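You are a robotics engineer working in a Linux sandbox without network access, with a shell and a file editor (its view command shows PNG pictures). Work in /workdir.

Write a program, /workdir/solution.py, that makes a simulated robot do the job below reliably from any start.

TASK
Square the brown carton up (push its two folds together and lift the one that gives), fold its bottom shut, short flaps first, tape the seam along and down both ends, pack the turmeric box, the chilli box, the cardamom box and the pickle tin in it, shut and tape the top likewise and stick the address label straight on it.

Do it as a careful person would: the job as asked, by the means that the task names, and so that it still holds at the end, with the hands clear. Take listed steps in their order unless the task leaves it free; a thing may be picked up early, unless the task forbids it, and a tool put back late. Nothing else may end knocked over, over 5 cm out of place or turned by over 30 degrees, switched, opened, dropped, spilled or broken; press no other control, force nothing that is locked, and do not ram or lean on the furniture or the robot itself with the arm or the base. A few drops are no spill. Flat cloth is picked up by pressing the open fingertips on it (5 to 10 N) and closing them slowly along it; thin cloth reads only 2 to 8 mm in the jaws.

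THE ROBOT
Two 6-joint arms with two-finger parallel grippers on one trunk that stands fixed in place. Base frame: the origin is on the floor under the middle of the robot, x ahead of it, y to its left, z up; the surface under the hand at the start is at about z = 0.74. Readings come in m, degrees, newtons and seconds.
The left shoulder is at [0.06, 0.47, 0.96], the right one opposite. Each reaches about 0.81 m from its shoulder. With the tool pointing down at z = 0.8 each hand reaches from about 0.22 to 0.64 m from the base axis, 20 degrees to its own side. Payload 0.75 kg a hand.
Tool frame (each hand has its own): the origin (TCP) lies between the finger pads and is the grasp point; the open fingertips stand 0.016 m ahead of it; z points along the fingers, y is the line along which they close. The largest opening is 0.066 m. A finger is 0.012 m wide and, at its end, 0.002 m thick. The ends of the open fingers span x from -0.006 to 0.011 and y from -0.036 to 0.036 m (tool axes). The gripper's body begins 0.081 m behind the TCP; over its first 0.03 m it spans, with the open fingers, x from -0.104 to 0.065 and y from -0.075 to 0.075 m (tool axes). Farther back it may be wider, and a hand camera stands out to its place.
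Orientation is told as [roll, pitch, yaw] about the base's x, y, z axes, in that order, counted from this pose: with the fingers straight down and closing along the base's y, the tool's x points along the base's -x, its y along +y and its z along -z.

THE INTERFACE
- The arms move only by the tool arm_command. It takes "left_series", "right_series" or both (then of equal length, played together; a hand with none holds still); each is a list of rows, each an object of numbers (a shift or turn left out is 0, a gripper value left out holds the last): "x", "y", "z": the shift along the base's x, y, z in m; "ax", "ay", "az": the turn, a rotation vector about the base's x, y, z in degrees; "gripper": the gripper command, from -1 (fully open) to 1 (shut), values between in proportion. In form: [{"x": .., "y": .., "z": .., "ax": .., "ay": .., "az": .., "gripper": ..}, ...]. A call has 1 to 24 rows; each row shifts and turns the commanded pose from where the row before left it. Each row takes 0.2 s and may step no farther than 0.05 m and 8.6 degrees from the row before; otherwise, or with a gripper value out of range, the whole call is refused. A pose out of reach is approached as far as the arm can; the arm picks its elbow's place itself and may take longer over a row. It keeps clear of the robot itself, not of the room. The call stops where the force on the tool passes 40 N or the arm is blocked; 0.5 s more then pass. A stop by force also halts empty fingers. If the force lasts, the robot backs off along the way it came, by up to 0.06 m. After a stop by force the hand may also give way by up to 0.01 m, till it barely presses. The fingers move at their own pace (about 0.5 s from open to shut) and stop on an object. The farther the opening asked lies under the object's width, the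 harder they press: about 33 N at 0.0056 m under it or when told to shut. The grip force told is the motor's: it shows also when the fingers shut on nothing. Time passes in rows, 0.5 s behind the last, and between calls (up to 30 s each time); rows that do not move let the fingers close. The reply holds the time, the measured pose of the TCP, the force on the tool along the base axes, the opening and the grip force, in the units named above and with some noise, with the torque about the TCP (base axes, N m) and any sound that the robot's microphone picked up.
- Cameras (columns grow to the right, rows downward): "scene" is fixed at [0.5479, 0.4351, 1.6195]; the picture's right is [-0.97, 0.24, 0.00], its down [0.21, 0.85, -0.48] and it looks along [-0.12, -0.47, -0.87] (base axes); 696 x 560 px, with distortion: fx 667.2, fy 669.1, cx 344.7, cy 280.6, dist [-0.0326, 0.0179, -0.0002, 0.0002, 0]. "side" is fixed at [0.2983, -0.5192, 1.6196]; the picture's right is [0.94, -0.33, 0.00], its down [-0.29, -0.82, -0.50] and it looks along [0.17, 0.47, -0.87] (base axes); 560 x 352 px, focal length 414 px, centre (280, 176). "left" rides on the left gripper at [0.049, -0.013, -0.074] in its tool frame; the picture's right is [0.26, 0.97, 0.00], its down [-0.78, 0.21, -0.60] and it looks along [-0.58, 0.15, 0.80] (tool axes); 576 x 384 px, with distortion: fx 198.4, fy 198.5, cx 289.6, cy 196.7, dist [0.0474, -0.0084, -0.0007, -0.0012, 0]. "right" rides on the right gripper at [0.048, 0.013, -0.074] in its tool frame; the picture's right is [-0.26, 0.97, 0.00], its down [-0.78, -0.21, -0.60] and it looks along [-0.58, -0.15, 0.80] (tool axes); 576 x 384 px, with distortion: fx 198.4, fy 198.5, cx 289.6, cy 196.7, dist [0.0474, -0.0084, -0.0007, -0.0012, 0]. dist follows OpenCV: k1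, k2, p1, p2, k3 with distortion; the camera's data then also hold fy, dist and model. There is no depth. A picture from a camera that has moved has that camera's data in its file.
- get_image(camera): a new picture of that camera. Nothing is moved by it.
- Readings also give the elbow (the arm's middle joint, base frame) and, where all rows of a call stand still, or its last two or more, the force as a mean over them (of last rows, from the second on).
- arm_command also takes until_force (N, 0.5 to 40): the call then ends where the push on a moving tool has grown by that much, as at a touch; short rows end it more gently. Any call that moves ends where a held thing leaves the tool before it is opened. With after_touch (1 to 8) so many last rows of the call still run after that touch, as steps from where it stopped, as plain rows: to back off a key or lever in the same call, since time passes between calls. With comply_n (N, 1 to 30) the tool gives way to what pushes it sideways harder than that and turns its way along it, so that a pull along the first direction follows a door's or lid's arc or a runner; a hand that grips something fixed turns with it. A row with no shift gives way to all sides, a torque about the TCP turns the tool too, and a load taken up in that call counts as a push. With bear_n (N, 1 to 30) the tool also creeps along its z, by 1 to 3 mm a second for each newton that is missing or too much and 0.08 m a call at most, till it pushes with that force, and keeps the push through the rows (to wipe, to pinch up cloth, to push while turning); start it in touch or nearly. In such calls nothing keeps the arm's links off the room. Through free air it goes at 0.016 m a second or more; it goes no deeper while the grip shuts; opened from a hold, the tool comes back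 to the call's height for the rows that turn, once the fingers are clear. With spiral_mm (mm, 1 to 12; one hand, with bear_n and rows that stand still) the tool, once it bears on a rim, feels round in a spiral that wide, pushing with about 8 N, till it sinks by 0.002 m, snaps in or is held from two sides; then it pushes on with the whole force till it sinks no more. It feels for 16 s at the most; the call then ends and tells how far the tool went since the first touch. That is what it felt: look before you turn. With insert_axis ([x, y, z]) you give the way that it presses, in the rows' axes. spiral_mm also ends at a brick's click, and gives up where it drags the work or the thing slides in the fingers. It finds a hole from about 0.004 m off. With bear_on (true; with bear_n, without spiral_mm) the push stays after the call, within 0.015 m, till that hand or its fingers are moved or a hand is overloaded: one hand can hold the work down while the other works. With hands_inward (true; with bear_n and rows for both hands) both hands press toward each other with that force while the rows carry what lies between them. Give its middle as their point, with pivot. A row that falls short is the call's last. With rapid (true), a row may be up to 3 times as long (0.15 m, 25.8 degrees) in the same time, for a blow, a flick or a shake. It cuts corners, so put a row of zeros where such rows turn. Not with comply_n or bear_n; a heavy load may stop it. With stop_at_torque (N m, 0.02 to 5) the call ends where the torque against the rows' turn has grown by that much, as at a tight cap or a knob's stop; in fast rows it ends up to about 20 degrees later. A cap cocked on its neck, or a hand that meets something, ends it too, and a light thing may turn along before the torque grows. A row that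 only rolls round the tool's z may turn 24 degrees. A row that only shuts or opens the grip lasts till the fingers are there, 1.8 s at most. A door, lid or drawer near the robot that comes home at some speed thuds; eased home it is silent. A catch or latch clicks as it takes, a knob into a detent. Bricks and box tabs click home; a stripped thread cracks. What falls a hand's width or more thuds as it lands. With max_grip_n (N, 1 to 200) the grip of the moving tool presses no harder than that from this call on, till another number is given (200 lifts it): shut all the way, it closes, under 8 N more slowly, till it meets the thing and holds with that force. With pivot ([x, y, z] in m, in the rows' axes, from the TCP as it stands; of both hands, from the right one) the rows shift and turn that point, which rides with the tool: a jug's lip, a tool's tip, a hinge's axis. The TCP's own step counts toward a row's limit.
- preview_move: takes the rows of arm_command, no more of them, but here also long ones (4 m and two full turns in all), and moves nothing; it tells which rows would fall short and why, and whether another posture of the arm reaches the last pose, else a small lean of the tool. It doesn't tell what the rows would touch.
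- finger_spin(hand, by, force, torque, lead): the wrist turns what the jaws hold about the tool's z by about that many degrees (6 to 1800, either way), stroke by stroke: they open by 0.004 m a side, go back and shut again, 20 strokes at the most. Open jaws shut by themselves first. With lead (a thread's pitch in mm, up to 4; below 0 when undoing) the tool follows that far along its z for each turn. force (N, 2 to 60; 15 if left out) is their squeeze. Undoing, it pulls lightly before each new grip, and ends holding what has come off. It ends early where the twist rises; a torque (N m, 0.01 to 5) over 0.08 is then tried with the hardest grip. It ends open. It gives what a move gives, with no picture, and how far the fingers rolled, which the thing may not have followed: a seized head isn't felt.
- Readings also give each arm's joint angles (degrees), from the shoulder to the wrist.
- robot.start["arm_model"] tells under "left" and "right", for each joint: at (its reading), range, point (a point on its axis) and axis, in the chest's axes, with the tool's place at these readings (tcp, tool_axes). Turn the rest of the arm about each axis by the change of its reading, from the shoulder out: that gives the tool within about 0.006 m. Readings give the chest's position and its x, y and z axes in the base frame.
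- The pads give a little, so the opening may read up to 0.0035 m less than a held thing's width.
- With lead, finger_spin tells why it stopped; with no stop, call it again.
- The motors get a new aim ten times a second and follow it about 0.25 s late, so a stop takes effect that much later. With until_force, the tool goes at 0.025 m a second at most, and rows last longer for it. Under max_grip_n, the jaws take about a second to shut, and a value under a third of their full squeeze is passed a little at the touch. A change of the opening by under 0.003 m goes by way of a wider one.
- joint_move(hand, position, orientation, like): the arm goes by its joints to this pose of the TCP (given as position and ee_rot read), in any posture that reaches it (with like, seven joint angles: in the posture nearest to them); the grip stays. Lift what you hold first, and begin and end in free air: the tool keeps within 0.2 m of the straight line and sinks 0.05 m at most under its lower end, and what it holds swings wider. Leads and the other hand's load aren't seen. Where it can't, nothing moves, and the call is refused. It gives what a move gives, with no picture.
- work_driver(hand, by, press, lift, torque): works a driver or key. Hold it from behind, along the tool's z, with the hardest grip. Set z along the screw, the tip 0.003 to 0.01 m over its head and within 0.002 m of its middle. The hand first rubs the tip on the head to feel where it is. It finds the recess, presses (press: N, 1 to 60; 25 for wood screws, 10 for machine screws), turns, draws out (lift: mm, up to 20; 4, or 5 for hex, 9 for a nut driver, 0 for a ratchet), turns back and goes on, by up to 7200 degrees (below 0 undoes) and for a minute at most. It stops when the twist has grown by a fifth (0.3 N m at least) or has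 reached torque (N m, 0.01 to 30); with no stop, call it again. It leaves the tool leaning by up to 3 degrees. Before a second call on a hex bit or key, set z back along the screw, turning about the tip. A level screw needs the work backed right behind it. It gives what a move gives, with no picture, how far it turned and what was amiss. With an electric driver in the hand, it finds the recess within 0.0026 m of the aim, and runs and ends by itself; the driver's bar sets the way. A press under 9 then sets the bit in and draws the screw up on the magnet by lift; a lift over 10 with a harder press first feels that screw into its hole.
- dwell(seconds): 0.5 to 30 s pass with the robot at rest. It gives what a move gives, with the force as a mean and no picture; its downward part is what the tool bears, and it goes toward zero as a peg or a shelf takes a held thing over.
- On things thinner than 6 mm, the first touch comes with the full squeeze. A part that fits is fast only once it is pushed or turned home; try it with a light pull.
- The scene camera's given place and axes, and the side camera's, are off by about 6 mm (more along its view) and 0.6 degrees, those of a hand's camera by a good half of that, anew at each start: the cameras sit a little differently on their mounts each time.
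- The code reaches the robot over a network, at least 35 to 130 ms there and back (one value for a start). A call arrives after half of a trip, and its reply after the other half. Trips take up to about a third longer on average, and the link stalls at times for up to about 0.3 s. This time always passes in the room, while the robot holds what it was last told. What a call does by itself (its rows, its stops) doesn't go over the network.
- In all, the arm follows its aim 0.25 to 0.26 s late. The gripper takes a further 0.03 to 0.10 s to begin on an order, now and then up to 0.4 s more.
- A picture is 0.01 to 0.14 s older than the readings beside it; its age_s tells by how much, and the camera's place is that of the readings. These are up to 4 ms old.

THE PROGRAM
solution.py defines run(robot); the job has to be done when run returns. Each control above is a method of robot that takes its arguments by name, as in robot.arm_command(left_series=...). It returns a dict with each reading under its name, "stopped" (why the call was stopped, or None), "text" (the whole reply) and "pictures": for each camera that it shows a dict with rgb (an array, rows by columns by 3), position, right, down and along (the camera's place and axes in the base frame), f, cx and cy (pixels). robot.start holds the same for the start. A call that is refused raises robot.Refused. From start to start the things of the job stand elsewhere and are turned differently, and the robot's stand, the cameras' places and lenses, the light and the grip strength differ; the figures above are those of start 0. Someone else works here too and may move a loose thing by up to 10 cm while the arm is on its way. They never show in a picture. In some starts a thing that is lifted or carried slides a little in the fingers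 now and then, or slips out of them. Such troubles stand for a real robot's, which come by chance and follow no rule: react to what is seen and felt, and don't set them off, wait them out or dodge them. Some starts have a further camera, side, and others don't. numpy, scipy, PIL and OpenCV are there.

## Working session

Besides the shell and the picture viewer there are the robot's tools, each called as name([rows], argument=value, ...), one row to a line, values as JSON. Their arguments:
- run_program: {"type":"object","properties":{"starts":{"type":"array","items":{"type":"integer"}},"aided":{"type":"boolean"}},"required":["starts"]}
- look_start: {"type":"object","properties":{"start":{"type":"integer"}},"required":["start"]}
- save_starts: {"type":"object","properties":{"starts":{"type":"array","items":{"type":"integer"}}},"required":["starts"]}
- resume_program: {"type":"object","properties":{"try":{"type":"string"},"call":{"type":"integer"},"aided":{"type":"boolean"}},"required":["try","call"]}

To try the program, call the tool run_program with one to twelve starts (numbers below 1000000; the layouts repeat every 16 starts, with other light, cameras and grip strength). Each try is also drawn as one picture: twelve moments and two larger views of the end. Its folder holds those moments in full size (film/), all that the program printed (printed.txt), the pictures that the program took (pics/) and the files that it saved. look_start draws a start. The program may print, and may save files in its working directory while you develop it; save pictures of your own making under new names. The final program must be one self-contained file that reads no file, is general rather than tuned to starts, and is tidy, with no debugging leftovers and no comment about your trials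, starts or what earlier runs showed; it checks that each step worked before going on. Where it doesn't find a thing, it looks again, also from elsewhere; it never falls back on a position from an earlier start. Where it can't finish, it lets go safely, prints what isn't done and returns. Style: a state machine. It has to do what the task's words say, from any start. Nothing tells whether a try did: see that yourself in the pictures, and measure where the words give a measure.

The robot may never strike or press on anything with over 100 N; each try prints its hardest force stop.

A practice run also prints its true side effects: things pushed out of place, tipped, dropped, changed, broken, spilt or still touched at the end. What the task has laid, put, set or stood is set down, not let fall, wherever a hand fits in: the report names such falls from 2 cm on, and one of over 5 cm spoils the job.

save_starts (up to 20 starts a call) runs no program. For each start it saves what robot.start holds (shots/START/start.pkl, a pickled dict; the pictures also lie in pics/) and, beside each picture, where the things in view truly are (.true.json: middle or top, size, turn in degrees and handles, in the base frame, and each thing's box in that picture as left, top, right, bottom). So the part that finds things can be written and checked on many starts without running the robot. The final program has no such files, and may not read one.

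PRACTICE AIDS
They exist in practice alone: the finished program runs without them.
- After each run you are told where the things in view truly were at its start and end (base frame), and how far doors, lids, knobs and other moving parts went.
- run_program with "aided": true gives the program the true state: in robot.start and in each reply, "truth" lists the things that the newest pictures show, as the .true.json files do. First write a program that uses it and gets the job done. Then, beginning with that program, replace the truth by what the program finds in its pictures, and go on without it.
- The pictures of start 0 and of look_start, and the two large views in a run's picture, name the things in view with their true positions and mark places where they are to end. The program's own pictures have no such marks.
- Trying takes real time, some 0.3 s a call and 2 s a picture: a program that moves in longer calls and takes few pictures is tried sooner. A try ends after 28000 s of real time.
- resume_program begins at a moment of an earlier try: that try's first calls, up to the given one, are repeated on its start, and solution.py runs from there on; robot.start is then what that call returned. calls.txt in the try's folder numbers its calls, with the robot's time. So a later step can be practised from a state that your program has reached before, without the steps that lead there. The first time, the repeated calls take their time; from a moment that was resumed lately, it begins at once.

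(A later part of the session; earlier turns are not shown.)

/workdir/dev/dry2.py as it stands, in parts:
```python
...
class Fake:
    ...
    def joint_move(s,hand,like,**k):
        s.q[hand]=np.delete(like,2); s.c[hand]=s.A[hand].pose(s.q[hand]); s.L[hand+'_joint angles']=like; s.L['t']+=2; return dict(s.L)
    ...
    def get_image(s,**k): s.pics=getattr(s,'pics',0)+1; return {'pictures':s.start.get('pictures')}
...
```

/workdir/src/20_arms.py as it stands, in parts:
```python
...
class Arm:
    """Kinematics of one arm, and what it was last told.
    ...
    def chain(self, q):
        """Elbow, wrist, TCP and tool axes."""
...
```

```bash
cd /workdir; sed -n 78,125p runs/060_start15/log.txt | grep -v "heard.*rip" | cut -c1-170; sed -n 278,300p runs/060_start15/log.txt | cut -c1-230; echo; sed -n 146,165p runs/060_start11/log.txt | cut -c1-170; grep -l "left the tool" runs/05[4-9]*/log.txt runs/060*/log.txt | xargs grep -A2 "left the tool" | grep XX | cut -c1-200
```

```text
   a 152 take_gun:1703 r (463 -535 831) e(-1 -1 -2) [-9 25 102 0 57 167] 11.6s
  see 155 gun moved 0.6 Gun (417 -537) yaw 4.1 sup 0.69 n 222 doubt (5 3) cpu 0.3  | true (510 -514 769) y4.0 t0
   m 156 take_gun:1704 | r (461 -535 760) e(-2 -1 -2) F[1 0 4] w50.7 q5=46 T-0.00
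   m 157 take_gun:1705 | r (460 -536 758) e(-4 -2 -4) F[0 1 5] w19.9 q5=46 T-0.01
   m 158 take_gun:1711 | r (392 -550 995) e(2 0 -2) F[0 0 -9] w19.9 q5=114 T0.10
  see_gun_in_hand 166 ('(192 36 -21)', '[0 3 1]') cpu 0.1
   a 168 draw_tape:1781 r (496 -331 881) e(2 1 -1) [-18 43 113 -44 -73 103] 5.2s
  see 172 carton moved 1.2 Carton (419 -190) yaw 28.3 corner 90.4 flaps [89 91 92 88] sup 0.70 n 235 doubt (4 7) cpu 1.1  | true (343 -228 877) y-61.0 t90 bbf=90 fbf=90 l
   m 173 draw_tape:1784 | r (478 -303 953) e(-1 0 -1) F[7 -2 -11] w19.9 q5=-67 T-0.44
   m 174 draw_tape:1790 | r (473 -292 958) e(4 -8 3) F[8 1 -4] w19.9 q5=-28 T0.16
   m 177 draw_tape:1792 | r (468 -280 943) e(1 1 1) F[4 0 10] w19.9 q5=-32 T-0.03
   m 178 draw_tape:1796 | r (427 -204 942) e(1 -1 -1) F[0 -6 9] w19.9 q5=-32 T-0.10
   m 179 hold_beside_seam:1773 | l (429 -64 958) e(-2 6 -1) F[-9 9 1] w10.2 q5=59 T-0.04
   m 182 hold_beside_seam:1775 | l (435 -95 937) e(-4 -2 2) F[-7 7 19] w10.2 q5=59 T-0.00
   m 183 draw_tape:1798 | r (373 -101 942) e(1 1 -1) F[-1 -5 9] w20.4 q5=-43 T-0.14
  way 0
   m 184 draw_tape:1800 | r (352 -64 910) e(4 -5 -3) F[0 -10 0] w20.4 q5=-62 T0.48
   m 187 draw_tape:1802 | l (434 -95 937) e(-5 -1 3) F[-4 2 18] w10.2 q5=59 T0.09 | r (358 -74 912) e(4 -3 -1) F[-3 17 -10] w20.4 q5=-64 T0.32
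   m 188 draw_tape:1803 | r (360 -75 882) e(5 -4 1) F[-5 1 1] w20.4 q5=-65 T0.30
  heard 189 snap
   m 190 draw_tape:1804 | r (323 -8 985) e(-4 11 2) F[1 1 -9] w20.4 q5=-52 T0.20
   m 191 draw_tape:1806 | l (460 -8 981) e(-1 -1 1) F[12 -8 -1] w10.2 q5=66 T-0.09
  heard 195 thud
  !! arm_command 196 316.1 stopped in row 2 (right hand): the held thing left the tool; the commanded pose is now the measured one | 
  XX Trouble('the right arm was stopped on its way') ['tape:1995', 'put_gun_back:1719', 'swing:498']
== recover call 196 t 316.1 cpu 25
   m 198 let_go:2065 | l (323 447 1154) e(-1 0 -1) F[4 -2 4] w29.9 q5=79 T0.05
   m 199 let_go:2065 | r (564 -517 1178) e(-1 1 -5) F[4 0 2] w20.1 q5=11 T0.08
   m 200 retreat:434 | r (488 -503 1195) e(-9 -1 0) F[5 2 2] w20.1 q5=16 T0.03
== check_tape call 220 t 339.3 cpu 53
   a 223 tape_gaps:1813 l (347 -57 967) e(0 2 -6) [62 31 64 -1 57 2] 33.7s
   a 226 tape_gaps:1813 r (500 -329 974) e(0 0 0) [6 28 68 27 94 -111] 5.5s
  see 230 carton moved 3.3 Carton (424 -196) yaw 30.2 corner 90.7 flaps [90 90 88 90] sup 0.64 n 425 doubt (2 4) cpu 1.1  | true (349 -237 876) y-60.0 t90 bbf=90 fbf=90 l
    tint right [5 -9 0] 22 22 21 18 22 21
    tint left [-5 9 0] 10 10 8 11 11 11
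    tint scene [-5 9 0] 18 20 23 18 22 23
    tint left [0 0 10] 50 56 56 57 57 59 61 60 61 61 62 61 62 63 63 65 - -
    tint right [0 0 10] 23 31 38 43 45 49 48 49 53 52 54 51 50 50 47 47 47 47
    tint scene [0 0 10] 65 62 63 62 60 58 58 57 - - - - - - - - - 25
  tape_gaps 230 [] cpu 1.3
== turn call 230 t 378.5 cpu 54
== tape call 512 t 763.2 cpu 91
   a 515 take_gun:1703 r (596 -510 831) e(-1 0 -2) [-5 48 59 0 76 167] 10.3s
  see 518 gun NOT SURE Gun (440 -689) yaw 68.2 sup 0.39 n 106 doubt (13 8) cpu 0.2  | true (460 -594 767) y97.0 t176
  XX Trouble('the gun is not in sight') ['tape:1987', 'take_gun:1703', 'reach_one:1251', 'reach:1243', 'see:1222']
== recover call 518 t 773.5 cpu 91
   m 520 let_go:2065 | r (595 -510 816) e(-3 0 0) F[-2 0 -4] w66.0 q5=77 T0.02
   m 521 retreat:434 | r (606 -511 889) e(3 -2 2) F[-1 -1 -4] w66.0 q5=89 T-0.08
   m 522 let_go:2065 | l (411 -129 867) e(5 -4 20) F[1 -1 1] w65.5 q5=26 T-0.03
   m 523 retreat:434 | l (386 -87 905) e(-1 -4 6) F[6 -11 -1] w65.4 q5=25 T-0.02
== place_carton call 544 t 805.8 cpu 103
== shut call 544 t 805.8 cpu 103
   a 546 crease_long_flap:1625 r (487 -269 914) e(1 0 1) [0 53 73 77 109 -71] 16.0s
  see 550 carton moved 18.9 Carton (447 -187) yaw 29.2 corner 92.7 flaps [85 91 53 52] sup 0.88 n 295 doubt (4 8) cpu 0.1  | true (523 -145 792) y-61.0 t90 btf=53 fbf=90 ftf=56 lbf=89 ltf=88 lw=88 rbf=89 rtf=91
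   a 553 crease_long_flap:1625 r (502 -265 915) e(2 -2 0) [1 58 62 77 113 -67] 2.8s
  see 557 carton moved 15.2 Carton (454 -184) yaw 32.7 corner 92.4 flaps [85 91 53 54] sup 0.84 n 279 doubt (4 8) cpu 0.1  | true (528 -137 792) y-57.0 t90 btf=53 ftf=55 ltf=88 lw=88 rbf=89 rtf=91
   a 558 crease_long_flap:1625 r (512 -255 917) e(1 0 1) [3 64 50 79 116 -60] 1.3s
  see 562 carton moved 15.6 Carton (460 -179) yaw 36.4 corner 92.5 flaps [85 91 54 53] sup 0.83 n 289 doubt (4 7) cpu 0.1  | true (530 -128 792) y-53.0 t90 btf=53 ftf=54 ltf=88 lw=88 rbf=89 rtf=91
  XX Trouble('the carton does not stay in place') ['shut:1976', 'fold_long_flaps:1639', 'crease_long_flap:1625', 'reach_one:1251', 'reach:1248']
== recover call 562 t 825.9 cpu 103
== END call 562 t 825.9

  see 264 turmeric box moved 2.0 Good (280 103) yaw 93.8 sup 0.86 n 184 doubt (3 5) cpu 0.0  | true (285 101 757) y-86.0 t0
   m 265 lift_good:1292 | r (283 91 786) e(3 -2 0) F[-5 -9 3] w65.7 q5=35 T-0.19
   m 267 lift_good:1294 | r (281 97 754) e(0 4 4) F[0 1 4] w65.7 q5=32 T0.02
   m 268 lift_good:1295 | r (281 98 754) e(1 4 4) F[0 -2 4] w49.2 q5=32 T-0.07
   m 269 lift_good:1301 | r (278 94 816) e(-2 0 1) F[2 3 -7] w49.2 q5=39 T-0.04
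  !! arm_command 270 453.5 stopped in row 9 (right hand): the held thing left the tool; the commanded pose is now the measured one | 
  XX Trouble('the right arm was stopped on its way') ['pack:2028', 'put_inside:1383', 'reach_one:1251', 'reach:1242', 'approach:542', 'swing:498']
== recover call 270 t 453.5 cpu 34
   m 272 let_go:2065 | l (321 446 1151) e(-3 -1 -3) F[0 -2 0] w66.1 q5=78 T-0.07
   m 273 let_go:2065 | r (390 -3 955) e(-4 5 -1) F[-6 -7 -2] w20.2 q5=47 T-0.10
   m 274 retreat:434 | r (381 -37 1023) e(-4 7 8) F[6 6 0] w20.2 q5=54 T-0.05
== pack call 294 t 478.1 cpu 65
   a 296 lift_good:1288 r (325 26 814) e(1 0 -2) [54 37 84 31 40 -62] 35.7s
  see 299 turmeric box moved 83.9 Good (343 -29) yaw 100.0 sup 0.81 n 112 doubt (5 6) cpu 0.4  | true (347 -31 757) y-81.0 t0
== pack call 299 t 513.8 cpu 65
   a 303 lift_good:1288 l (343 -23 819) e(1 1 0) [56 38 80 14 42 150] 6.1s
  see 306 turmeric box moved 1.9 Good (343 -28) yaw 278.8 sup 0.86 n 149 doubt (3 4) cpu 0.0  | true (347 -31 757) y-81.0 t0
   m 307 lift_good:1292 | l (343 -31 785) e(-1 4 -1) F[-6 9 2] w66.1 q5=39 T-0.06
   m 309 lift_good:1294 | l (342 -34 752) e(-2 0 1) F[-2 2 4] w66.1 q5=36 T-0.07
   m 310 lift_good:1295 | l (342 -34 752) e(-2 0 1) F[-3 5 4] w49.4 q5=36 T-0.03
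runs/057_start0/log.txt-  XX Trouble('the right arm was stopped on its way') ['tape:1912', 'put_gun_back:1647', 'swing:480']
runs/060_start11/log.txt-  XX Trouble('the right arm was stopped on its way') ['pack:2028', 'put_inside:1383', 'reach_one:1251', 'reach:1242', 'approach:542', 'swing:498']
runs/060_start15/log.txt-  XX Trouble('the right arm was stopped on its way') ['tape:1995', 'put_gun_back:1719', 'swing:498']
runs/060_start35/log.txt-  XX Trouble('a move was stopped') ['pack:2029', 'hand_over:1372', 'relocate:1338', 'lift_good:1301', 'move_one:430', 'move:426']
runs/060_start35/log.txt-  XX Trouble('a move was stopped') ['pack:2027', 'lift_good:1301', 'move_one:430', 'move:426']
```

```bash
cd /workdir; sed -n 135,652p src/60_job.py | grep -n "^class\|    def " ; awk '/^class TapeWork/,/^class LabelWork/' src/60_job.py
```

```text
5:class CartonWork(Bench):
9:    def work_place(self):
15:    def packing_place(self):
19:    def holding(self):
25:    def at_fold(flat, arm, along, up, tilt):
28:    def squaring_way(self, flat, arm, beyond=0.0):
35:    def goods_keep_out(self, site):
43:    def suits(self, site, margin):
54:    def squaring_site(self):
70:    def drag_flat(self, site):
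74:        def plan():
86:    def open_flat(self):
91:        def span():
107:    def at_folds(self, corner, lift, gap=0.0):
114:    def bend_square(self, start):
125:    def at_end(arm, middle, along, tilt, roll, gap=0.0, slant=0, opening=0.06):
131:    def carry_carton(self, plan, new):
141:    def tube_grips(self, tube, arm):
149:    def stand_up(self):
153:        def plan(arm):
163:    def shift_carton(self, place):
168:        def plan(arm):
182:    def push_to_the_left(self):
191:    def bring_back(self, place):
198:    def fold_short_flaps(self):
202:        def arc(arm, angle):
223:    def crease_long_flap(self, arm):
227:        def grip(side, angle, out=0.06, opening=None):
242:    def fold_long_flaps(self):
264:    def turn_over(self):
268:        def plan(arm):
282:class TapeWork(Bench):
290:    def wrist_for_gun(q):
293:    def gun_grips(self, gun, droop=0.0):
306:    def take_gun(self):
322:    def put_gun_back(self, droop=0.0):
341:    def see_gun_in_hand(self):
350:    def roller(self, jaws, along, up, lean, push_along=0.0, push_up=0.0, skew=0):
357:    def roll_up(self, roller, push):
364:    def roll_down(roller, lean, skew, push):
372:    def hold_beside_seam(self):
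383:    def draw_tape(self, jaws, push):
415:    def tape_gaps(self):
439:class LabelWork(Bench):
443:    def label_grip(middle, yaw, skew, side, back, up):
448:    def label_spot(self, along=0.0):
451:    def laying(self, hold):
456:    def take_label(self):
459:        def plan(hold):
477:    def see_label(self, root, yaw, spread):
479:        def build(values):
484:    def stick_label(self, hold):
488:        def dab(along):
class TapeWork(Bench):
    """Taking the tape gun, drawing it along the seam and putting it back."""
    # Postures with its nose down; held any flatter, its weight turns it in the jaws.
    HANGING = vec(0, -5, 102, -88, 105, 97), vec(0, -15, 112, -78, -30, 78)
    # Its lean and skew on the left end, where the hand comes near the robot's platform; the flattest first.
    SLANTS = (92, 0), (86, 0), (86, 8), (80, 0), (80, 8), (78, 14), (72, 8), (72, 14), (66, 14), (54, 8)

    @staticmethod
    def wrist_for_gun(q):
        return q[4] > 0 and q[5] > 0

    def gun_grips(self, gun, droop=0.0):
        """Ways down to the gun's handle, and up again with its nose trailing on the table till it hangs."""
        first = gun.frame.at(gun.GRIP)
        last = vec(0.39, min(first[1], -0.55), first[2])
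        for aside in range(0, 25, 4):
            yaw, path = gun.yaw + aside, []
            for a in range(0, 73, 12):
                nose = heading(yaw + (bearing(last - self.right.shoulder) + 73 - yaw) * (a / 72) ** 1.5)
                tilt = a + 4 - droop * a / 72
                path.append(Goal(first + (last - first) * min(a / 48, 1) + UP * (0.197 * sin(a) - 0.02 * (1 - cos(a))),
                                 tool_axes(-nose * sin(tilt) - UP * cos(tilt), nose)))
            yield [Goal(first + UP * 0.07, path[0].axes, 0.05)] + path + [Goal(path[-1].place + UP * 0.06)]

    def take_gun(self):
        body, arm, gun = self.body, self.right, self.things["gun"]
        arm.point = NONE
        path = self.reach_one("gun", arm, partial(self.gun_grips, gun), fitting=self.wrist_for_gun)
        body.move(right=path[1], step=0.012)
        body.move(right=Goal(opening=0))
        if not 0.015 < arm.width < 0.03:
            raise Trouble("the tape gun is not in the jaws")
        self.gun_home = self.gun_home or replace(gun)
        jaws = gun.in_jaws(np.zeros(6))
        arm.hold(self.things.pop("gun"), gun.WEIGHT / 2, [(*jaws.at(ball[:3]), ball[3]) for ball in gun.BALLS])
        body.move(right=path[2:], step=0.02)
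        arm.weight = gun.WEIGHT
        for q in self.HANGING:
            body.swing(arm, q)

    def put_gun_back(self, droop=0.0):
        body, arm = self.body, self.right
        for q in self.HANGING[::-1] if arm.aim[4] < 0 else ():
            body.swing(arm, q)
        arm.point = NONE
        chosen = body.choose(arm, self.gun_grips(self.gun_home, droop), "carton", self.wrist_for_gun)
        if not chosen:
            raise Trouble("the tape gun's place is out of reach")
        path, q = chosen
        body.swing(arm, plan_lines({arm: path}, {arm: q})[-1][arm][0])
        body.correct(arm)
        body.move(right=[goal.shifted(UP * 0.01) for goal in path[-2:0:-1]], step=0.015)
        arm.hold(None)
        self.things["gun"], self.gun_home = self.gun_home, None
        body.move(right=path[1], step=0.004)
        body.move(right=Goal(opening=0.05))
        body.move(right=path[0], step=0.02)
        arm.point = FINGERTIP

    def see_gun_in_hand(self):
        """The gun's frame in tool axes."""
        gun, hand = self.right.held, self.right.hand
        found = fit(lambda values: gun.solids(hand.carrying(gun.in_jaws(values))), np.zeros(6),
                    (0.006, 0.001, 0.004, 1, 6, 1), self.eyes.look(*self.arms), (0.02, 0.015, 0.01, 0.005, 0.003))
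        if found.support < 0.25 or self.right.width < 0.015:
            raise Trouble("the tape gun does not sit in the jaws")
        return gun.in_jaws(found.values)

    def roller(self, jaws, along, up, lean, push_along=0.0, push_up=0.0, skew=0):
        """The gun with its roller in the seam's plane, and its handle leaning towards the left end."""
        c = self.carton
        nose = -UP * cos(lean) - c.along * sin(lean)
        axes = turn(c.along * skew) @ np.column_stack([nose, np.cross(-c.across, nose), -c.across])
        return Goal(c.at(along, 0, up), axes @ jaws.axes.T, None, c.along * push_along + UP * push_up)

    def roll_up(self, roller, push):
        """Up the right end. On both ends the gun lies as flat as there is room for, so that the push does not wrench it."""
        low, high = (-61, -78) if self.carton.upright else (-84, -84)
        return [roller(-0.16, -0.042, low), roller(-0.136, -0.042, low, push), roller(-0.136, -0.008, high, push, 1),
                roller(-0.134, 0.01, high, 4, 1), roller(-0.128, 0.03, high)]

    @staticmethod
    def roll_down(roller, lean, skew, push):
        """Over the left edge to a stand-off, onto that end, down it, and away over the blade."""
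        skewed = partial(roller, skew=skew)
        low = skewed(0.136, max(-0.016 - lean / 3100, -0.043), lean, -push, -1.5)
        return [roller(0.124, 0.018, 8, 2, -8), roller(0.14, 0.02, 14, 2), roller(0.162, 0.02, 25), roller(0.162, 0.002, 50),
                skewed(0.149, -0.011, lean), skewed(0.136, -0.011, lean, -push, -1), low, low.pushing(NONE),
                roller(0.14, -0.038, 38), roller(0.16, -0.05, 14), roller(0.19, -0.055, 14), roller(0.195, 0.06, 20)]

    def hold_beside_seam(self):
        """The left hand makes way for the gun and holds the carton down by its far flap."""
        body, c = self.body, self.carton
        on = Goal(c.at(0.075, 0.064, 0.011))
        aside = self.left.first_possible(
            [Goal(c.at(0.08, 0, 0.03)), Goal(c.at(0.1, 0.068, 0.035), leaning(-heading(c.yaw + slant), 63), 0.01),
             on.shifted(UP * 0.009), on.pushing(-UP * 15), Goal(c.at(0.06, 0.064, 0))] for slant in range(48, 75, 4))
        body.move(left=aside[:2])
        body.correct(self.left)
        body.move(left=aside[2:4], step=0.01)

    def draw_tape(self, jaws, push):
        """Roll up the right end, along the seam and down the left end, and cut."""
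        body, c, arm = self.body, self.carton, self.right
        arm.point, roller = jaws.at(Gun.ROLLER), partial(self.roller, jaws)
        self.reach_one("carton", arm, lambda: [self.roll_up(roller, push)])
        for harder in (0, 2.5):
            body.heard = ""
            body.move(right=self.roll_up(roller, push + harder), step=0.005)
            if "rip" in body.heard:
                break
            body.move(right=arm.by(-c.along * 0.035))
        else:
            raise Trouble("the tape does not take on the right end")
        body.move(right=[roller(-0.12, 0.034, 8), roller(-0.106, 0.032, 8)])
        body.correct(arm)
        body.move(right=[roller(-0.106, 0.018, 8), roller(-0.103, 0.018, 8, 1, -9)], step=0.005)
        top = arm.now.place[2] - c.rim
        if top < 0.006:
            raise Trouble("the roller slid off the edge")
        body.move(right=[roller(along, top, 7, 1, -4.5 - push) for along in (-0.1, -0.015)], step=0.008)
        self.hold_beside_seam()
        body.move(right=roller(0.1, top, 7, 1, -4.5 - push), step=0.008)
        way = arm.first_possible([self.roll_down(roller, *slant, push) for slant in self.SLANTS], self.obstacles("carton"))
        body.move(right=way[:5], step=0.006)
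        body.correct(arm)
        body.move(self.left.goal.pushing(self.left.push + c.along * 3), way[5], step=0.004)
        body.move(right=way[6], step=0.005)
        body.move(right=way[7:], step=0.012)
        c.flaps[:] = 90
        body.move(left=self.left.back(0.1))
        body.rest(self.left)

    def tape_gaps(self):
        """Look at both ends and the seam; gives the places that show bare card where the tape belongs."""
        c = self.carton
        for arm in self.arms:
            self.body.approach(arm, [[Goal(c.at(-arm.sign * 0.155, 0, 0.05), leaning(arm.sign * c.along, tilt), WIDE)]
                                     for tilt in (28, 35, 42, 50)])
        views = self.eyes.look(*self.arms)
        if self.update("carton", views) is None or not c.taped:
            raise Trouble("the tape does not hold the flaps")
        top, end = c.STEP + c.BOARD / 2, (c.LENGTH + c.BOARD) / 2
        places = {"the right end": ([(-end, up) for up in np.linspace(-0.028, -0.006, 6)], -c.along),
                  "the left end": ([(end, up) for up in np.linspace(-0.028, -0.006, 6)], c.along),
                  "the seam": ([(along, top) for along in np.linspace(-0.11, 0.11, 18)], UP)}
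        gaps = []
        for name, (spots, outwards) in places.items():
            points = np.array([[c.at(along, across, up) for across in (-0.045, -0.01, 0.01, 0.045)] for along, up in spots])
            steps = np.fmax.reduce([view.tint_step(points, outwards) for view in views])
            if np.sum(steps < 0.06) > min(np.sum(steps >= 0.06), 3):
                gaps.append(name)
        return gaps


# ---------------------------------------------------------------- the label

class LabelWork(Bench):
```

```bash
cd /workdir; ls runs/060_start15 | grep -v ck_; sed -n 190,198p runs/060_start15/calls.txt | cut -c1-200; grep -B8 -A3 "left the tool" runs/057_start0/log.txt | cut -c1-170; ls runs/060_start15/film; for r in runs/05[4-9]_* runs/060_*; do n=$(grep -c "thud" $r/log.txt); [ $n -gt 0 ] && echo $r $n $(grep "thud" $r/log.txt | awk '{print $2}' | tr '\n' ' '); done
```

```text
calls.txt
film
film.png
log.txt
pics
printed.txt
shots.pkl
solution.py
190 302.8 s arm_command
191 304.6 s arm_command
192 308.8 s arm_command
193 312.9 s arm_command
194 313.9 s arm_command
195 315.2 s joint_move
196 316.1 s arm_command
197 317.1 s dwell
198 318.4 s arm_command
  heard 341 rip
  heard 342 rip
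   m 342 draw_tape:1725 | r (392 -109 914) e(38 -39 33) F[0 3 5] w23.2 q5=-61 T-1.19
  heard 343 rip, rip, rip
   m 344 draw_tape:1726 | r (333 -28 981) e(8 -10 -2) F[0 0 -10] w22.0 q5=-45 T0.27
   m 345 draw_tape:1729 | l (459 -4 982) e(1 -1 3) F[11 -7 0] w10.6 q5=68 T-0.06
  heard 347 snap
  heard 349 thud
  !! arm_command 350 584.6 stopped in row 1 (right hand): the held thing left the tool; the commanded pose is now the measured one | 
  XX Trouble('the right arm was stopped on its way') ['tape:1912', 'put_gun_back:1647', 'swing:480']
== recover call 350 t 584.6 cpu 25
   m 352 let_go:1980 | r (564 -489 1183) e(0 2 -3) F[2 1 2] w20.1 q5=7 T-0.09
00_0s.png
01_63s.png
02_128s.png
03_223s.png
04_339s.png
05_443s.png
06_586s.png
07_682s.png
08_738s.png
09_792s.png
10_822s.png
11_826s.png
runs/057_start0 1 349
runs/060_start15 1 195
```

```bash
cd /workdir; awk '/^class CartonWork/,/^class TapeWork/' src/60_job.py; awk '/^class LabelWork/,0' src/60_job.py
```

```text
class CartonWork(Bench):
    """Moving, squaring, folding and turning the carton."""

    @property
    def work_place(self):
        """Where the carton is shut and taped: well on the table and in reach of both hands."""
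        upright = isinstance(self.carton, Carton) and self.carton.upright
        return Carton(0.436 if upright else np.clip(self.table.near + 0.115, 0.41, 0.427), -0.19, 27, self.table.height)

    @property
    def packing_place(self):
        return Carton(0.44, -0.22, 0, self.table.height, upright=True)

    @property
    def holding(self):
        """The left hand pressing the long flaps down, a finger on each."""
        c = self.carton
        return Goal(c.at(0.074, 0, 0.007), leaning(-c.along, 42), WIDE, -UP * 16 - c.along * 2)

    @staticmethod
    def at_fold(flat, arm, along, up, tilt):
        return Goal(flat.at(along, -0.01, up), leaning(arm.sign * flat.along, tilt), 0.05)

    def squaring_way(self, flat, arm, beyond=0.0):
        """Where a hand goes while it opens the flat carton."""
        left = ((0.256, 0.04, 18), (0.256, 0.002, 18), (0.234 - beyond, 0.002, 18), (0.24, 0.01, 36),
                (0.242, 0.014, 45), (0.244, 0.017, 54))
        right = (-0.186, 0.04, 22), (-0.186, 0.004, 22), (-0.128, 0.055, 17), (-0.09, 0.15, 10), (0.07, 0.17, 22)
        return [self.at_fold(flat, arm, *step) for step in (left if arm is self.left else right)]

    def goods_keep_out(self, site):
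        """Balls round the left hand, and boxes round the carton, while it is opened at a site and stood up."""
        hand = [self.left.balls(q, 0.05) for goal in self.squaring_way(site, self.left)[1::3]
                for q in self.left.postures(goal)[:1]]
        swept = [site.with_values(values).patch()[1] for values in np.linspace(self.carton.values, site.values, 4)[1:]]
        standing = self.work_place.patch()[1]._replace(half=vec(0.11, 0.19, 0.3))
        return np.vstack(hand), ([] if site is self.carton else swept) + [standing]

    def suits(self, site, margin):
        """Whether the carton can be opened at a site once the goods are out of the way."""
        fixed = self.obstacles("carton", "table", *GOODS)
        rim = np.array([(*site.at(along, ahead, 0.02), 0) for along in np.linspace(-0.17, 0.24, 15) for ahead in (0, 0.1365)])
        return (min(site.at(along, 0, 0)[0] for along in (-0.17, 0.24)) > self.table.near + 0.04 + margin
                and abs(site.yaw) < 22 and clearance(rim, fixed) > 0.008 + margin
                and all(arm.room_along(self.squaring_way(site, arm, 1.5 * margin), fixed, 12 + 300 * margin) > margin / 2
                        and any(arm.room_along(path[:2], fixed, 12) > 0.002 + margin / 2
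                                for path, _ in self.tube_grips(Tube(*site.values, site.table, 70), arm))
                        for arm in self.arms))

    def squaring_site(self):
        """The site for opening the carton that takes the least dragging and clearing, and the goods in its way."""
        flat, best = self.carton, None
        moves = [vec(x / 50, y / 50, 0) for x in range(-8, 4) for y in range(-7, 9)]
        for effort, move in sorted(((norm(m) + 0.03 * m.any(), m) for m in moves), key=lambda pair: pair[0]):
            site, margin = (flat.with_values(flat.values + move), 0.01) if effort else (flat, 0)
            if (best is None or effort < best[0]) and self.suits(site, margin):
                keep_out = self.goods_keep_out(site)
                goods = [good for good in self.goods if self.in_the_way(good, keep_out, 0.005 + margin)]
                effort += sum(1 if good.name in self.stuck else 0.05 for good in goods)
                if best is None or effort < best[0]:
                    best = effort, site, goods
        if not best:
            raise Trouble("there is no room to open the carton")
        return best[1:]

    def drag_flat(self, site):
        """Press the open fingertips on the middle of the flat carton and slide it to a site."""
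        flat = self.carton

        def plan():
            middle = flat.at(0.03, 0, 0.014)
            shift = site.at(0.03, 0, 0.014) - middle
            for tilt in (0, 15, 28):
                on = Goal(middle, leaning(heading(bearing(middle - self.right.shoulder)), tilt), WIDE)
                sliding = on.pushing(unit(shift) * 4 - UP * 12)
                yield [on.shifted(UP * 0.05), on, on.pushing(-UP * 12), sliding, sliding.shifted(shift),
                       on.shifted(shift), on.shifted(shift + UP * 0.06)]
        self.body.move(right=self.reach_one("carton", self.right, plan)[1:], step=0.008)
        flat.become(site)
        self.see("carton")

    def open_flat(self):
        """Push the folds together till the carton buckles, and lift the right one."""
        body, flat = self.body, self.carton
        left, right = (partial(self.at_fold, flat, arm) for arm in self.arms)

        def span():
            return norm(self.left.now.place - self.right.now.place)
        self.reach_both(lambda arm: [self.squaring_way(flat, arm)])
        body.move([left(0.256, 0.002, 18), left(0.244, 0.002, 18)], right(-0.186, 0.004, 22), step=0.008)
        body.move(right=right(-0.148, 0.006, 22), step=0.004)
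        shut = span()
        body.move(left(0.236, 0.017, 52), right(-0.128, 0.055, 17), step=0.003)
        for more in (0.006, 0.014, 0.022):
            body.move(left(0.238 - more / 2, 0.018, 54 + more * 200), right(-0.128 + more, 0.075, 25), step=0.004)
            if shut - span() > 0.007:
                break
        else:
            body.move([left(0.244, 0.004, 18), left(0.256, 0.004, 18)],
                      [right(-0.16, 0.006, 22), right(-0.186, 0.006, 22)], step=0.006)
            raise Trouble("the carton did not open")

    def at_folds(self, corner, lift, gap=0.0):
        """Both hands at the folds of the carton opened so far; past square its left fold rises."""
        flat, tipped = self.carton, max(corner - 90, 0)
        along = flat.LONG * (1 - cos(tipped)) - flat.SHORT * cos(corner - tipped) - 0.005 - gap
        return (self.at_fold(flat, self.left, flat.LONG + 0.003 + gap, lift + flat.LONG * sin(tipped), 53),
                self.at_fold(flat, self.right, along, lift / 2 - 0.004 + flat.SHORT * sin(corner - tipped), 10 + tipped / 4))

    def bend_square(self, start):
        """Bend the carton as far past square as it goes, so that it stays open, and let it spring back."""
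        flat = self.carton
        self.move_both([self.at_folds(corner, 0.018) for corner in np.linspace(start, 139, 9)], step=0.01)
        self.move_both([self.at_folds(corner, 0.006) for corner in (120, 105, 90, 80)], step=0.012)
        self.things["carton"] = Tube(flat.x, flat.y, flat.yaw, flat.table, 72)
        self.body.move([self.left.by(flat.along * 0.02 + UP * up) for up in (0, 0.05)],
                       [self.right.by(-flat.along * 0.02 + UP * up) for up in (0.008, 0.05)], step=0.012)
        self.see("carton")

    @staticmethod
    def at_end(arm, middle, along, tilt, roll, gap=0.0, slant=0, opening=0.06):
        """A hand that presses both fingertips on its end of the carton, or stands off from it by a gap."""
        inwards = arm.sign * along
        axes = about_z(-arm.sign * slant) @ leaning(inwards, tilt) @ about_z(arm.sign * roll)
        return Goal(middle - inwards * (Carton.LENGTH / 2 + 0.002 + gap), axes, opening, NONE if gap else inwards * 4.5)

    def carry_carton(self, plan, new):
        """Follow a plan that closes in on the carton, carries it till it stands as `new` does, and lets it go."""
        pairs = self.reach_both(plan)
        self.move_both(pairs[1:3], step=0.006)
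        self.move_both(pairs[3:-2], step=0.012)
        self.things["carton"] = new
        self.move_both(pairs[-2:], step=0.006)
        self.body.move(*(arm.first_possible([[arm.back(0.03)], [arm.goal]]) for arm in self.arms))
        self.see("carton")

    def tube_grips(self, tube, arm):
        """Ways to press the opened carton square between level hands, one finger over the other, and to lift it."""
        middle = tube.at(tube.LONG / 2, 0, 0.123 + arm.sign * 0.005)
        overhang = max(arm.sign * tube.SHORT * cos(tube.corner), 0)
        for slant, roll in product((0, 18, 32), (-90, 90)):
            yield [self.at_end(arm, middle + UP * up, tube.along, 90, roll, gap, slant)
                   for up, gap in ((0, 0.025 + overhang), (0, 1e-4), (0, 0), (0.04, 0))], roll

    def stand_up(self):
        """Stand the opened carton on its top flaps."""
        tube, new = self.carton, self.work_place

        def plan(arm):
            goal = partial(self.at_end, arm)
            last = new.foot + new.across * (0.034 + arm.sign * 0.005) + UP * tube.HALF_HEIGHT
            high = new.foot + vec(0.01, 0, 0.21)
            for gripping, roll in self.tube_grips(tube, arm):
                rolling = carried(goal(high + UP * arm.sign * 0.005, LEFT, 90, roll), high, (NONE, LEFT * 90))
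                yield gripping + rolling + [goal(last + UP * up, new.along, 75, roll + 90, gap)
                                            for up, gap in ((0.03, 0), (0, 0), (0, 0.02))]
        self.carry_carton(plan, new)

    def shift_carton(self, place):
        """Take the carton by its ends, square it, and put it at a place. A hand that cannot face its end slants, shut."""
        c = self.carton
        place = replace(place, yaw=np.clip(place.yaw, c.yaw - 35, c.yaw + 35))

        def plan(arm):
            first = c.at(0, 0, -0.03)
            last, facing = first + place.foot - c.foot, heading(c.yaw + c.corner)
            first = first + (facing - c.along) * arm.sign * c.LENGTH / 2
            for slant, tilt in product((0, 25, 50), (65, 50, 80, 40)):
                goal = partial(self.at_end, arm, slant=slant, opening=0.002 if slant else 0.06)
                yield [step.pushing(step.push * (1.4 if c.upright else 0.6)) for step in
                       [goal(first + UP * up, facing, tilt, 0, gap) for up, gap in ((0, 0.03), (0, 1e-4), (0, 0), (0.01, 0))]
                       + [goal(last + UP * up, place.along, tilt, 0, gap) for up, gap in ((0.01, 0), (0, 0), (0, 0.025))]]
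        if self.body.choose(self.left, plan(self.left), "carton"):
            self.carry_carton(plan, replace(c, x=place.x, y=place.y, yaw=place.yaw, corner=90))
        else:
            self.push_to_the_left()

    def push_to_the_left(self):
        c = self.carton
        way = self.reach_one("carton", self.right, lambda: [
            [self.at_end(self.right, c.at(0, 0, -0.04), c.along, tilt, 0, gap) for gap in (0.03, -0.06, -0.03)]
            for tilt in (50, 40, 65)])
        self.body.move(right=way[1:], step=0.008)
        c.x, c.y, _ = c.at(0.06, 0, 0)
        self.see("carton")

    def bring_back(self, place):
        """Bring the carton back to a place if it has strayed from it; tells whether it had."""
        strayed = norm(self.carton.foot - place.foot) > 0.04 or abs(self.carton.yaw - place.yaw) > 12
        if strayed:
            self.shift_carton(place)
        return strayed

    def fold_short_flaps(self):
        """Fold both in; the left hand stays on its flap, and the right one creases its own so that it stays down."""
        body, c = self.body, self.carton

        def arc(arm, angle):
            return Goal(c.at(-arm.sign * (0.123 - 0.06 * sin(angle)), 0, 0.006 * sin(angle) + 0.06 * cos(angle)),
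                        leaning(arm.sign * c.along, 63 - 13 * arm.sign), 0.06)
        self.move_both(self.reach_both(lambda arm: [[arc(arm, a) for a in (-20, 0, 20, 45, 65, 82)]])[1:], step=0.01)
        c.flaps[:2] = 94, max(c.flaps[1], 52)
        on = Goal(c.at(0.08, 0.04, 0.01))
        body.move(left=[Goal(c.at(0.1, 0, 0.05)), Goal(c.at(0.1, 0.04, 0.05), None, 0.035), Goal(c.at(0.082, 0.04, 0.025)),
                        on, on.pushing(-UP * 7)], step=0.012)
        body.move(right=[arc(self.right, 112), Goal(c.at(-0.07, 0, 0.04)), Goal(c.at(-0.11, 0, 0.09))], step=0.015)
        creasing = self.reach_one("carton", self.right, lambda: [[
            Goal(c.at(-0.12, 0.015, 0.06), leaning(c.across, 15), WIDE),
            Goal(c.at(-0.118, 0.015, 0)), Goal(c.at(-0.12, 0.015, -0.03))]])
        body.move(right=creasing[1:], step=0.01)
        body.move(right=Goal(opening=0))
        creased = self.right.width < 0.012
        c.flaps[1] = 91
        body.move(right=Goal(opening=WIDE))
        body.move(right=[Goal(c.at(-0.118, 0.015, 0.03)), Goal(c.at(-0.15, 0, 0.09))])
        if not creased:
            raise Trouble("the right short flap is not creased")

    def crease_long_flap(self, arm):
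        """The right hand takes the near flap by its right end, the left the far flap by its left end, and folds it."""
        body, c, flap = self.body, self.carton, 2 if arm is self.right else 3

        def grip(side, angle, out=0.06, opening=None):
            spoke = UP * cos(angle) + arm.sign * c.across * sin(angle)
            return Goal(c.at(-arm.sign * 0.088, -arm.sign * c.WIDTH / 2, c.STEP) + spoke * out,
                        tool_axes(arm.sign * c.along, side * spoke), opening)
        folding = self.reach_one("carton", arm, lambda: [
            [grip(side, c.flaps[flap], 0.12, 0.04)] + [grip(side, a) for a in np.linspace(c.flaps[flap], 72, 13)]
            for side in (-1, 1)])[1:]
        body.move_one(arm, folding[0], step=0.015)
        body.move_one(arm, Goal(opening=0))
        if not 0.001 < arm.width < 0.006:
            raise Trouble("the long flap is not in the jaws")
        body.move_one(arm, folding[1:])
        c.flaps[flap] = 70
        return [goal for goal in folding[::-1] if abs(goal.axes[2, 0]) < cos(35)]

    def fold_long_flaps(self):
        """Fold both in, till the left hand holds them down, a finger on each."""
        body, c = self.body, self.carton
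        self.crease_long_flap(self.right)
        if self.left.push.any():
            body.move(left=[self.left.by(UP * 0.025), Goal(c.at(0.16, 0.04, 0.06))], step=0.02)
        body.move(left=self.crease_long_flap(self.left))
        body.move(left=Goal(opening=0.025))
        body.move(left=self.left.back(0.06))
        c.flaps[[0, 3]] = 88, 36
        arcs = [[Goal(c.at(along, 0.055 - 0.056 * sin(a), 0.006 + 0.056 * cos(a)), self.holding.axes, WIDE,
                      -(c.across * cos(a) + UP * sin(a)) * push) for a, push in ((25, 0), (40, 2), (55, 4), (72, 5))]
                for along in (0.074, 0.082, 0.09)]
        body.move(left=body.approach(self.left, [[arc[0].shifted(UP * 0.05)] + arc for arc in arcs])[1:], step=0.008)
        body.move(right=Goal(opening=0.012))
        body.move(right=self.right.by(-c.along * 0.045), step=0.012)
        body.move(left=self.holding, step=0.008)
        c.flaps[:] = 89, 91, 85, 85
        self.see("carton")
        if c.flaps[2:].min() < 70:
            raise Trouble("the long flaps are not down")

    def turn_over(self):
        """Take the carton by its ends, roll it over in the air and stand it on its bottom for packing."""
        c, new = self.carton, self.packing_place

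        def plan(arm):
            goal, roll = partial(self.at_end, arm), 90 + arm.sign * 90
            first, last = c.at(0, 0, -0.068), new.at(0, 0, 0.068 - c.DEPTH)
            high, tilt = (c.foot + new.foot) / 2 + UP * 0.21, 66 - arm.sign * 11
            yield ([goal(first, c.along, tilt, roll, gap) for gap in (0.03, 1e-4, 0)]
                   + [goal(first + UP * 0.03, c.along, tilt + 5, roll)]
                   + [goal(high, new.along, 90, roll - rolled) for rolled in (0, 90, 180)]
                   + [goal(last + UP * up, new.along, 45 + up * 100, roll - 180, gap)
                      for up, gap in ((0.05, 0), (0, 0), (0, 0.02))])
        self.carry_carton(plan, new)


# ---------------------------------------------------------------- the tape

class TapeWork(Bench):
class LabelWork(Bench):
    """Taking the label from the feeder and sticking it on the near top flap."""

    @staticmethod
    def label_grip(middle, yaw, skew, side, back, up):
        """The fingers, nearly level, on the free end of a label that lies flat at `middle`."""
        return Goal(middle - heading(yaw) * (0.043 + back) + UP * up,
                    tool_axes(heading(yaw + skew) * cos(15) - UP * sin(15), heading(yaw + skew + 90 * side)))

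    def label_spot(self, along=0.0):
        return self.carton.at(along, -0.041, Carton.STEP + Carton.BOARD / 2)

    def laying(self, hold):
        """The hand's way down with the label, and away from it."""
        return [self.label_grip(self.label_spot(), self.carton.yaw - 90, *hold, back, up) for back, up in
                ((-0.011, 0.08), (-0.011, 0.048), (-0.005, 0.03), (-0.002, 0.016), (0.038, 0.016), (0.07, 0.056))]

    def take_label(self):
        body, arm, feeder = self.body, self.left, self.things["feeder"]

        def plan(hold):
            way = [self.label_grip(feeder.foot + UP * feeder.HEIGHT, feeder.yaw, *hold, back, up)
                   for back, up in ((0.035, 0), (0, 0), (0.015, 0.012), (0.04, 0.07))]
            return [[way[0]._replace(opening=0.03)] + way[1:]]
        holds = [(skew, side) for skew in (0, -20, 20, -35) for side in (1, -1)]
        rooms = [arm.room_along(plan(hold)[0], self.obstacles("feeder", "table"), 0)
                 if body.choose(arm, [self.laying(hold)], "carton") else -1 for hold in holds]
        hold = holds[np.argmax(np.minimum(rooms, 0.008))]
        towards = heading(bearing(feeder.foot - arm.shoulder))
        self.reach_one("feeder", arm, lambda: [[Goal(feeder.foot + UP * 0.17 - towards * back, leaning(towards, 35), WIDE)]
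                                               for back in (0.04, 0.08)])
        path = body.approach(arm, plan(hold), "feeder")
        body.move(left=path[1], step=0.008)
        body.move(left=Goal(opening=0))
        body.move(left=path[2:], step=0.008)
        arm.hold("label", 0.0, (0, 0, 0.075, 0.04))
        self.grip = hold

    def see_label(self, root, yaw, spread):
        """Fit the label's shift, droop and turn about a point near its free end."""
        def build(values):
            axes = about_z(yaw + values[4]) @ about_y(values[3])
            return [("paper", Box(root + values[:3] + axes[:, 0] * 0.043, axes, Feeder.LABEL / 2))]
        return fit(build, np.zeros(5), spread, self.eyes.look(self.right), (0.03, 0.016, 0.008, 0.004))

    def stick_label(self, hold):
        """Lay it down, hold it with the right hand while the left lets go, and press it on; gives how askew it is."""
        body, c = self.body, self.carton

        def dab(along):
            on = Goal(self.label_spot(along), leaning(c.along, 15), 0.05)
            return [on.shifted(UP * 0.015), on, on.pushing(-UP * 8)]
        watching = Goal(self.label_spot(-0.06) + UP * 0.16, leaning(c.along, 35), WIDE)
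        body.approach(self.right, [[watching]])
        laying = self.reach_one("carton", self.left, lambda: [self.laying(hold)])
        seen = self.see_label(self.left.now.place, c.yaw - 90, (0.005, 0.005, 0.003, 15, 8))
        if seen.support < 0.3:
            self.left.hold(None)
            raise Trouble("the label is not in the jaws")
        if seen.sure:
            laying = [Goal(goal.place - seen.values[:3] * vec(1, 1, 0), about_z(-seen.values[4]) @ goal.axes)
                      for goal in laying]
        body.move(left=laying[:-2], step=0.005)
        body.approach(self.right, [[dab(-0.03)[0].shifted(UP * 0.03)] + dab(-0.03)])
        body.move(right=dab(-0.03), step=0.008)
        self.left.hold(None)
        body.move(left=Goal(opening=0.012))
        body.move(left=laying[-2], step=0.004)
        body.move(left=laying[-1])
        lifted = dab(-0.03)[0]
        for along in (-0.048, -0.012, 0.008, 0.028, 0.048):
            body.move(right=[lifted] + dab(along), step=0.01)
            lifted = dab(along)[0]
        body.move(right=[lifted, watching.shifted(-UP * 0.06)])
        body.rest(self.left)
        self.see("carton")
        seen = self.see_label(self.label_spot(0.043), c.yaw - 90, (0.015, 0.015, 0.001, 1, 10))
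        return abs(seen.values[4]) if seen.sure else None
```

```bash
cd /workdir; sed -n 346,350p runs/057_start0/calls.txt; for r in runs/059_* runs/060_*; do echo $(basename $r) $(grep " gun moved\| gun NOT" $r/log.txt | sed 's/.* gun \(moved\|NOT\) \([^ ]*\).*true \(.*\)/\2 \3/' | tr '\n' ';') $(grep see_gun_in_hand $r/log.txt | cut -d' ' -f5-10 | tr -d "'" | tr '\n' ';') $(grep "put_gun_back" $r/log.txt | grep -o "w[0-9.]*" | tr '\n' ' ' | sed 's/w[45][0-9.]*//g'); done
```

```text
346 577.7 s arm_command
347 581.8 s arm_command
348 582.5 s arm_command
349 583.9 s joint_move
350 584.6 s arm_command
059_start0 0.5 (455 -506 769) y10.0 t0;3.0 (453 -508 769) y9.0 t0; ((190 34 -22), [0 3 0]);((191 33 -35), [1 7 0]); w21.6 w21.6 w19.7 w19.4
059_start1 1.0 (594 -592 769) y8.0 t0;15.2 (611 -595 769) y7.0 t0;0.5 (611 -595 769) y7.0 t0;0.7 (614 -594 769) y6.0 t0;4.5 (613 -591 769) y5.0 t0; ((192 32 40), [-1 -15 0]);((193 31 -3), [-1 -2 0]);((191 31 0), [-1 -2 0]);((193 32 -7), [-1 0 0]); w16.0 w16.0 w21.0 w21.0 w21.8 w21.8 w21.9 w21.9
059_start11 0.8 (455 -506 769) y10.0 t0;4.0 (452 -507 769) y9.0 t0; ((189 29 -17), [-1 3 -1]);((186 30 67), [-1 -24 -1]); w21.5 w21.5 w w w w w w
059_start15 0.7 (510 -514 769) y4.0 t0; ((190 38 -17), [0 3 2]); w21.8 w21.8
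059_start2 2.0 (505 -606 769) y10.0 t0;6.5 (501 -605 769) y9.0 t0; ((192 27 -32), [0 7 -1]);((192 28 -33), [-1 7 -1]); w19.5 w19.5 w19.8 w19.8
059_start3 1.1 (503 -467 769) y21.0 t0;15.9 (502 -484 769) y19.0 t0;0.6 (502 -484 769) y19.0 t0;5.3 (498 -486 769) y18.0 t0; ((190 33 -18), [-1 4 1]);((191 34 -26), [0 6 1]);((192 33 -31), [0 8 0]); w21.5 w21.5 w20.4 w20.5 w21.7 w21.7
059_start37 0.1 (505 -606 769) y10.0 t0;5.1 (505 -605 769) y8.0 t0; ((191 34 -13), [0 1 1]);((190 36 -17), [0 2 1]); w21.6 w21.6 w21.7 w21.7
059_start4 3.6 (603 -598 769) y28.0 t0;3.1 (603 -599 769) y27.0 t0;4.4 (606 -597 769) y26.0 t0;1.7 (606 -597 769) y25.0 t0; ((191 35 -3), [-1 -2 0]);((189 35 -2), [-1 -3 0]);((190 35 1), [0 -2 0]);((190 35 1), [0 -3 0]); w21.9 w21.9 w21.6 w21.6 w21.9 w21.9 w22.0 w22.0
059_start40 1.5 (590 -627 769) y-1.0 t0;3.1 (589 -628 769) y-3.0 t0; ((191 35 -12), [-1 1 1]);((190 35 -11), [0 1 1]); w21.6 w21.6 w21.8 w21.8
059_start42 0.8 (496 -575 769) y20.0 t0;5.4 (493 -574 769) y19.0 t0; ((188 30 -8), [-1 0 0]);((190 30 -12), [-1 1 -1]); w21.6 w21.6 w22.0 w21.7
059_start7 0.7 (568 -632 769) y-3.0 t0;5.0 (565 -634 769) y-5.0 t0; ((192 38 -17), [0 3 2]);((189 39 -13), [0 3 2]); w21.9 w21.9 w22.0 w22.0
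059_start9 1.2 (504 -659 769) y17.0 t0;0.9 (505 -656 769) y15.0 t0;3.3 (503 -657 769) y15.0 t0; ((192 31 -18), [0 4 0]);((193 31 -17), [0 3 0]);((194 32 -22), [0 4 0]); w21.8 w21.8 w21.9 w21.9 w20.5 w20.5
060_start1 1.3 (594 -592 769) y8.0 t0;4.6 (596 -589 769) y8.0 t0; ((191 32 -3), [-1 -1 0]);((192 32 -6), [-1 -1 0]); w21.7 w21.7 w21.7 w21.5
060_start11 0.8 (455 -506 769) y10.0 t0;0.6 (458 -506 769) y9.0 t0; ((190 31 -16), [-1 3 -1]);((189 30 -9), [-1 1 -1]); w21.6 w21.6 w21.9 w21.9
060_start15 0.6 (510 -514 769) y4.0 t0;SURE (460 -594 767) y97.0 t176; ((192 36 -21), [0 3 1]); w w w
060_start35 1.4 (503 -467 769) y21.0 t0; ((189 31 -15), [0 3 0]); w22.0 w22.0
060_start38 0.5 (481 -470 769) y9.0 t0;15.1 (479 -494 769) y-1.0 t0;0.9 (479 -494 769) y-1.0 t0; ((188 34 -20), [-1 4 0]);((189 34 0), [-1 -3 1]); w21.8 w21.8 w22.1 w21.8
060_start4 3.4 (603 -598 769) y28.0 t0;2.2 (604 -598 769) y27.0 t0; ((188 36 4), [-1 -4 1]);((190 34 2), [-1 -3 0]); w21.8 w21.8 w21.8 w21.8
060_start41 1.1 (503 -659 769) y16.0 t0;8.9 (498 -658 769) y15.0 t0;7.8 (497 -654 769) y13.0 t0; ((191 30 -7), [0 0 -1]);((192 29 -11), [-1 0 -1]);((191 29 -13), [-1 2 -1]); w22.0 w22.0 w21.6 w21.6 w21.6 w21.6
060_start44 2.0 (455 -656 769) y10.0 t0;13.4 (452 -650 769) y7.0 t0; ((189 36 -27), [0 5 1]);((189 36 -25), [0 4 1]); w19.9 w19.9 w19.6 w19.6
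060_start45 0.8 (552 -546 769) y25.0 t0;7.6 (547 -551 769) y25.0 t0;5.8 (543 -555 769) y25.0 t0;8.1 (536 -557 769) y24.0 t0; ((190 28 -8), [-1 0 -1]);((195 22 -17), [0 5 -3]);((193 24 -17), [-1 5 -2]);((197 26 -1), [-1 -1 -2]); w21.0 w20.1 w19.5 w19.2 w19.4 w19.1 w19.1 w18.9
060_start46 0.8 (454 -639 769) y27.0 t0;6.3 (451 -639 769) y25.0 t0; ((190 33 15), [-1 -7 0]);((189 32 -21), [-1 4 0]); w21.7 w21.7 w21.8 w21.8
```

```bash
cd /workdir
cat src/10_geometry.py src/20_arms.py > solution.py; cat >> solution.py <<'E'
def run(robot):
    a=Arm('right')
    def show(tag,r): print(tag, r['t'], r['right_gripper_width'], r['right_finger_force'], r['right_joint angles'], r['right_ft_force'], r.get('heard'), r.get('stopped'))
    r=robot.start; show('start',r)
    robot.get_image(camera='right')
    q=np.delete(np.asarray(r['right_joint angles'],float),2)
    for k,q5 in enumerate((10,-18,10,-18,10,-18,10)):
        q[4]=q5; tcp,axes=a.chain(q)[2:]
        told = Rotation.from_matrix(axes @ np.diag([-1.0, 1, -1])).as_euler("xyz", degrees=True)
        r=robot.joint_move(hand='right', position=tcp.tolist(), orientation=told.tolist(), like=np.insert(q,2,0).tolist()); show('jm',r)
        if k in (0,6): robot.get_image(camera='right')
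        if r['right_gripper_width']<.01: break
E
head -30 src/10_geometry.py
```

```text
"""Square up a flat carton, tape its bottom, pack it, tape its top and label it.

Lengths are in metres and angles in degrees, in the robot's base frame.
"""
from collections import Counter, namedtuple
from dataclasses import dataclass, field, replace
from functools import lru_cache, partial
from itertools import product

import cv2
import numpy as np
from scipy.spatial.transform import Rotation

AHEAD, LEFT, UP = np.eye(3)
NONE = np.zeros(3)


class Trouble(Exception):
    """A step did not work."""


# ---------------------------------------------------------------- geometry

def sin(angle):
    return np.sin(np.radians(angle))


def cos(angle):
    return np.cos(np.radians(angle))
```

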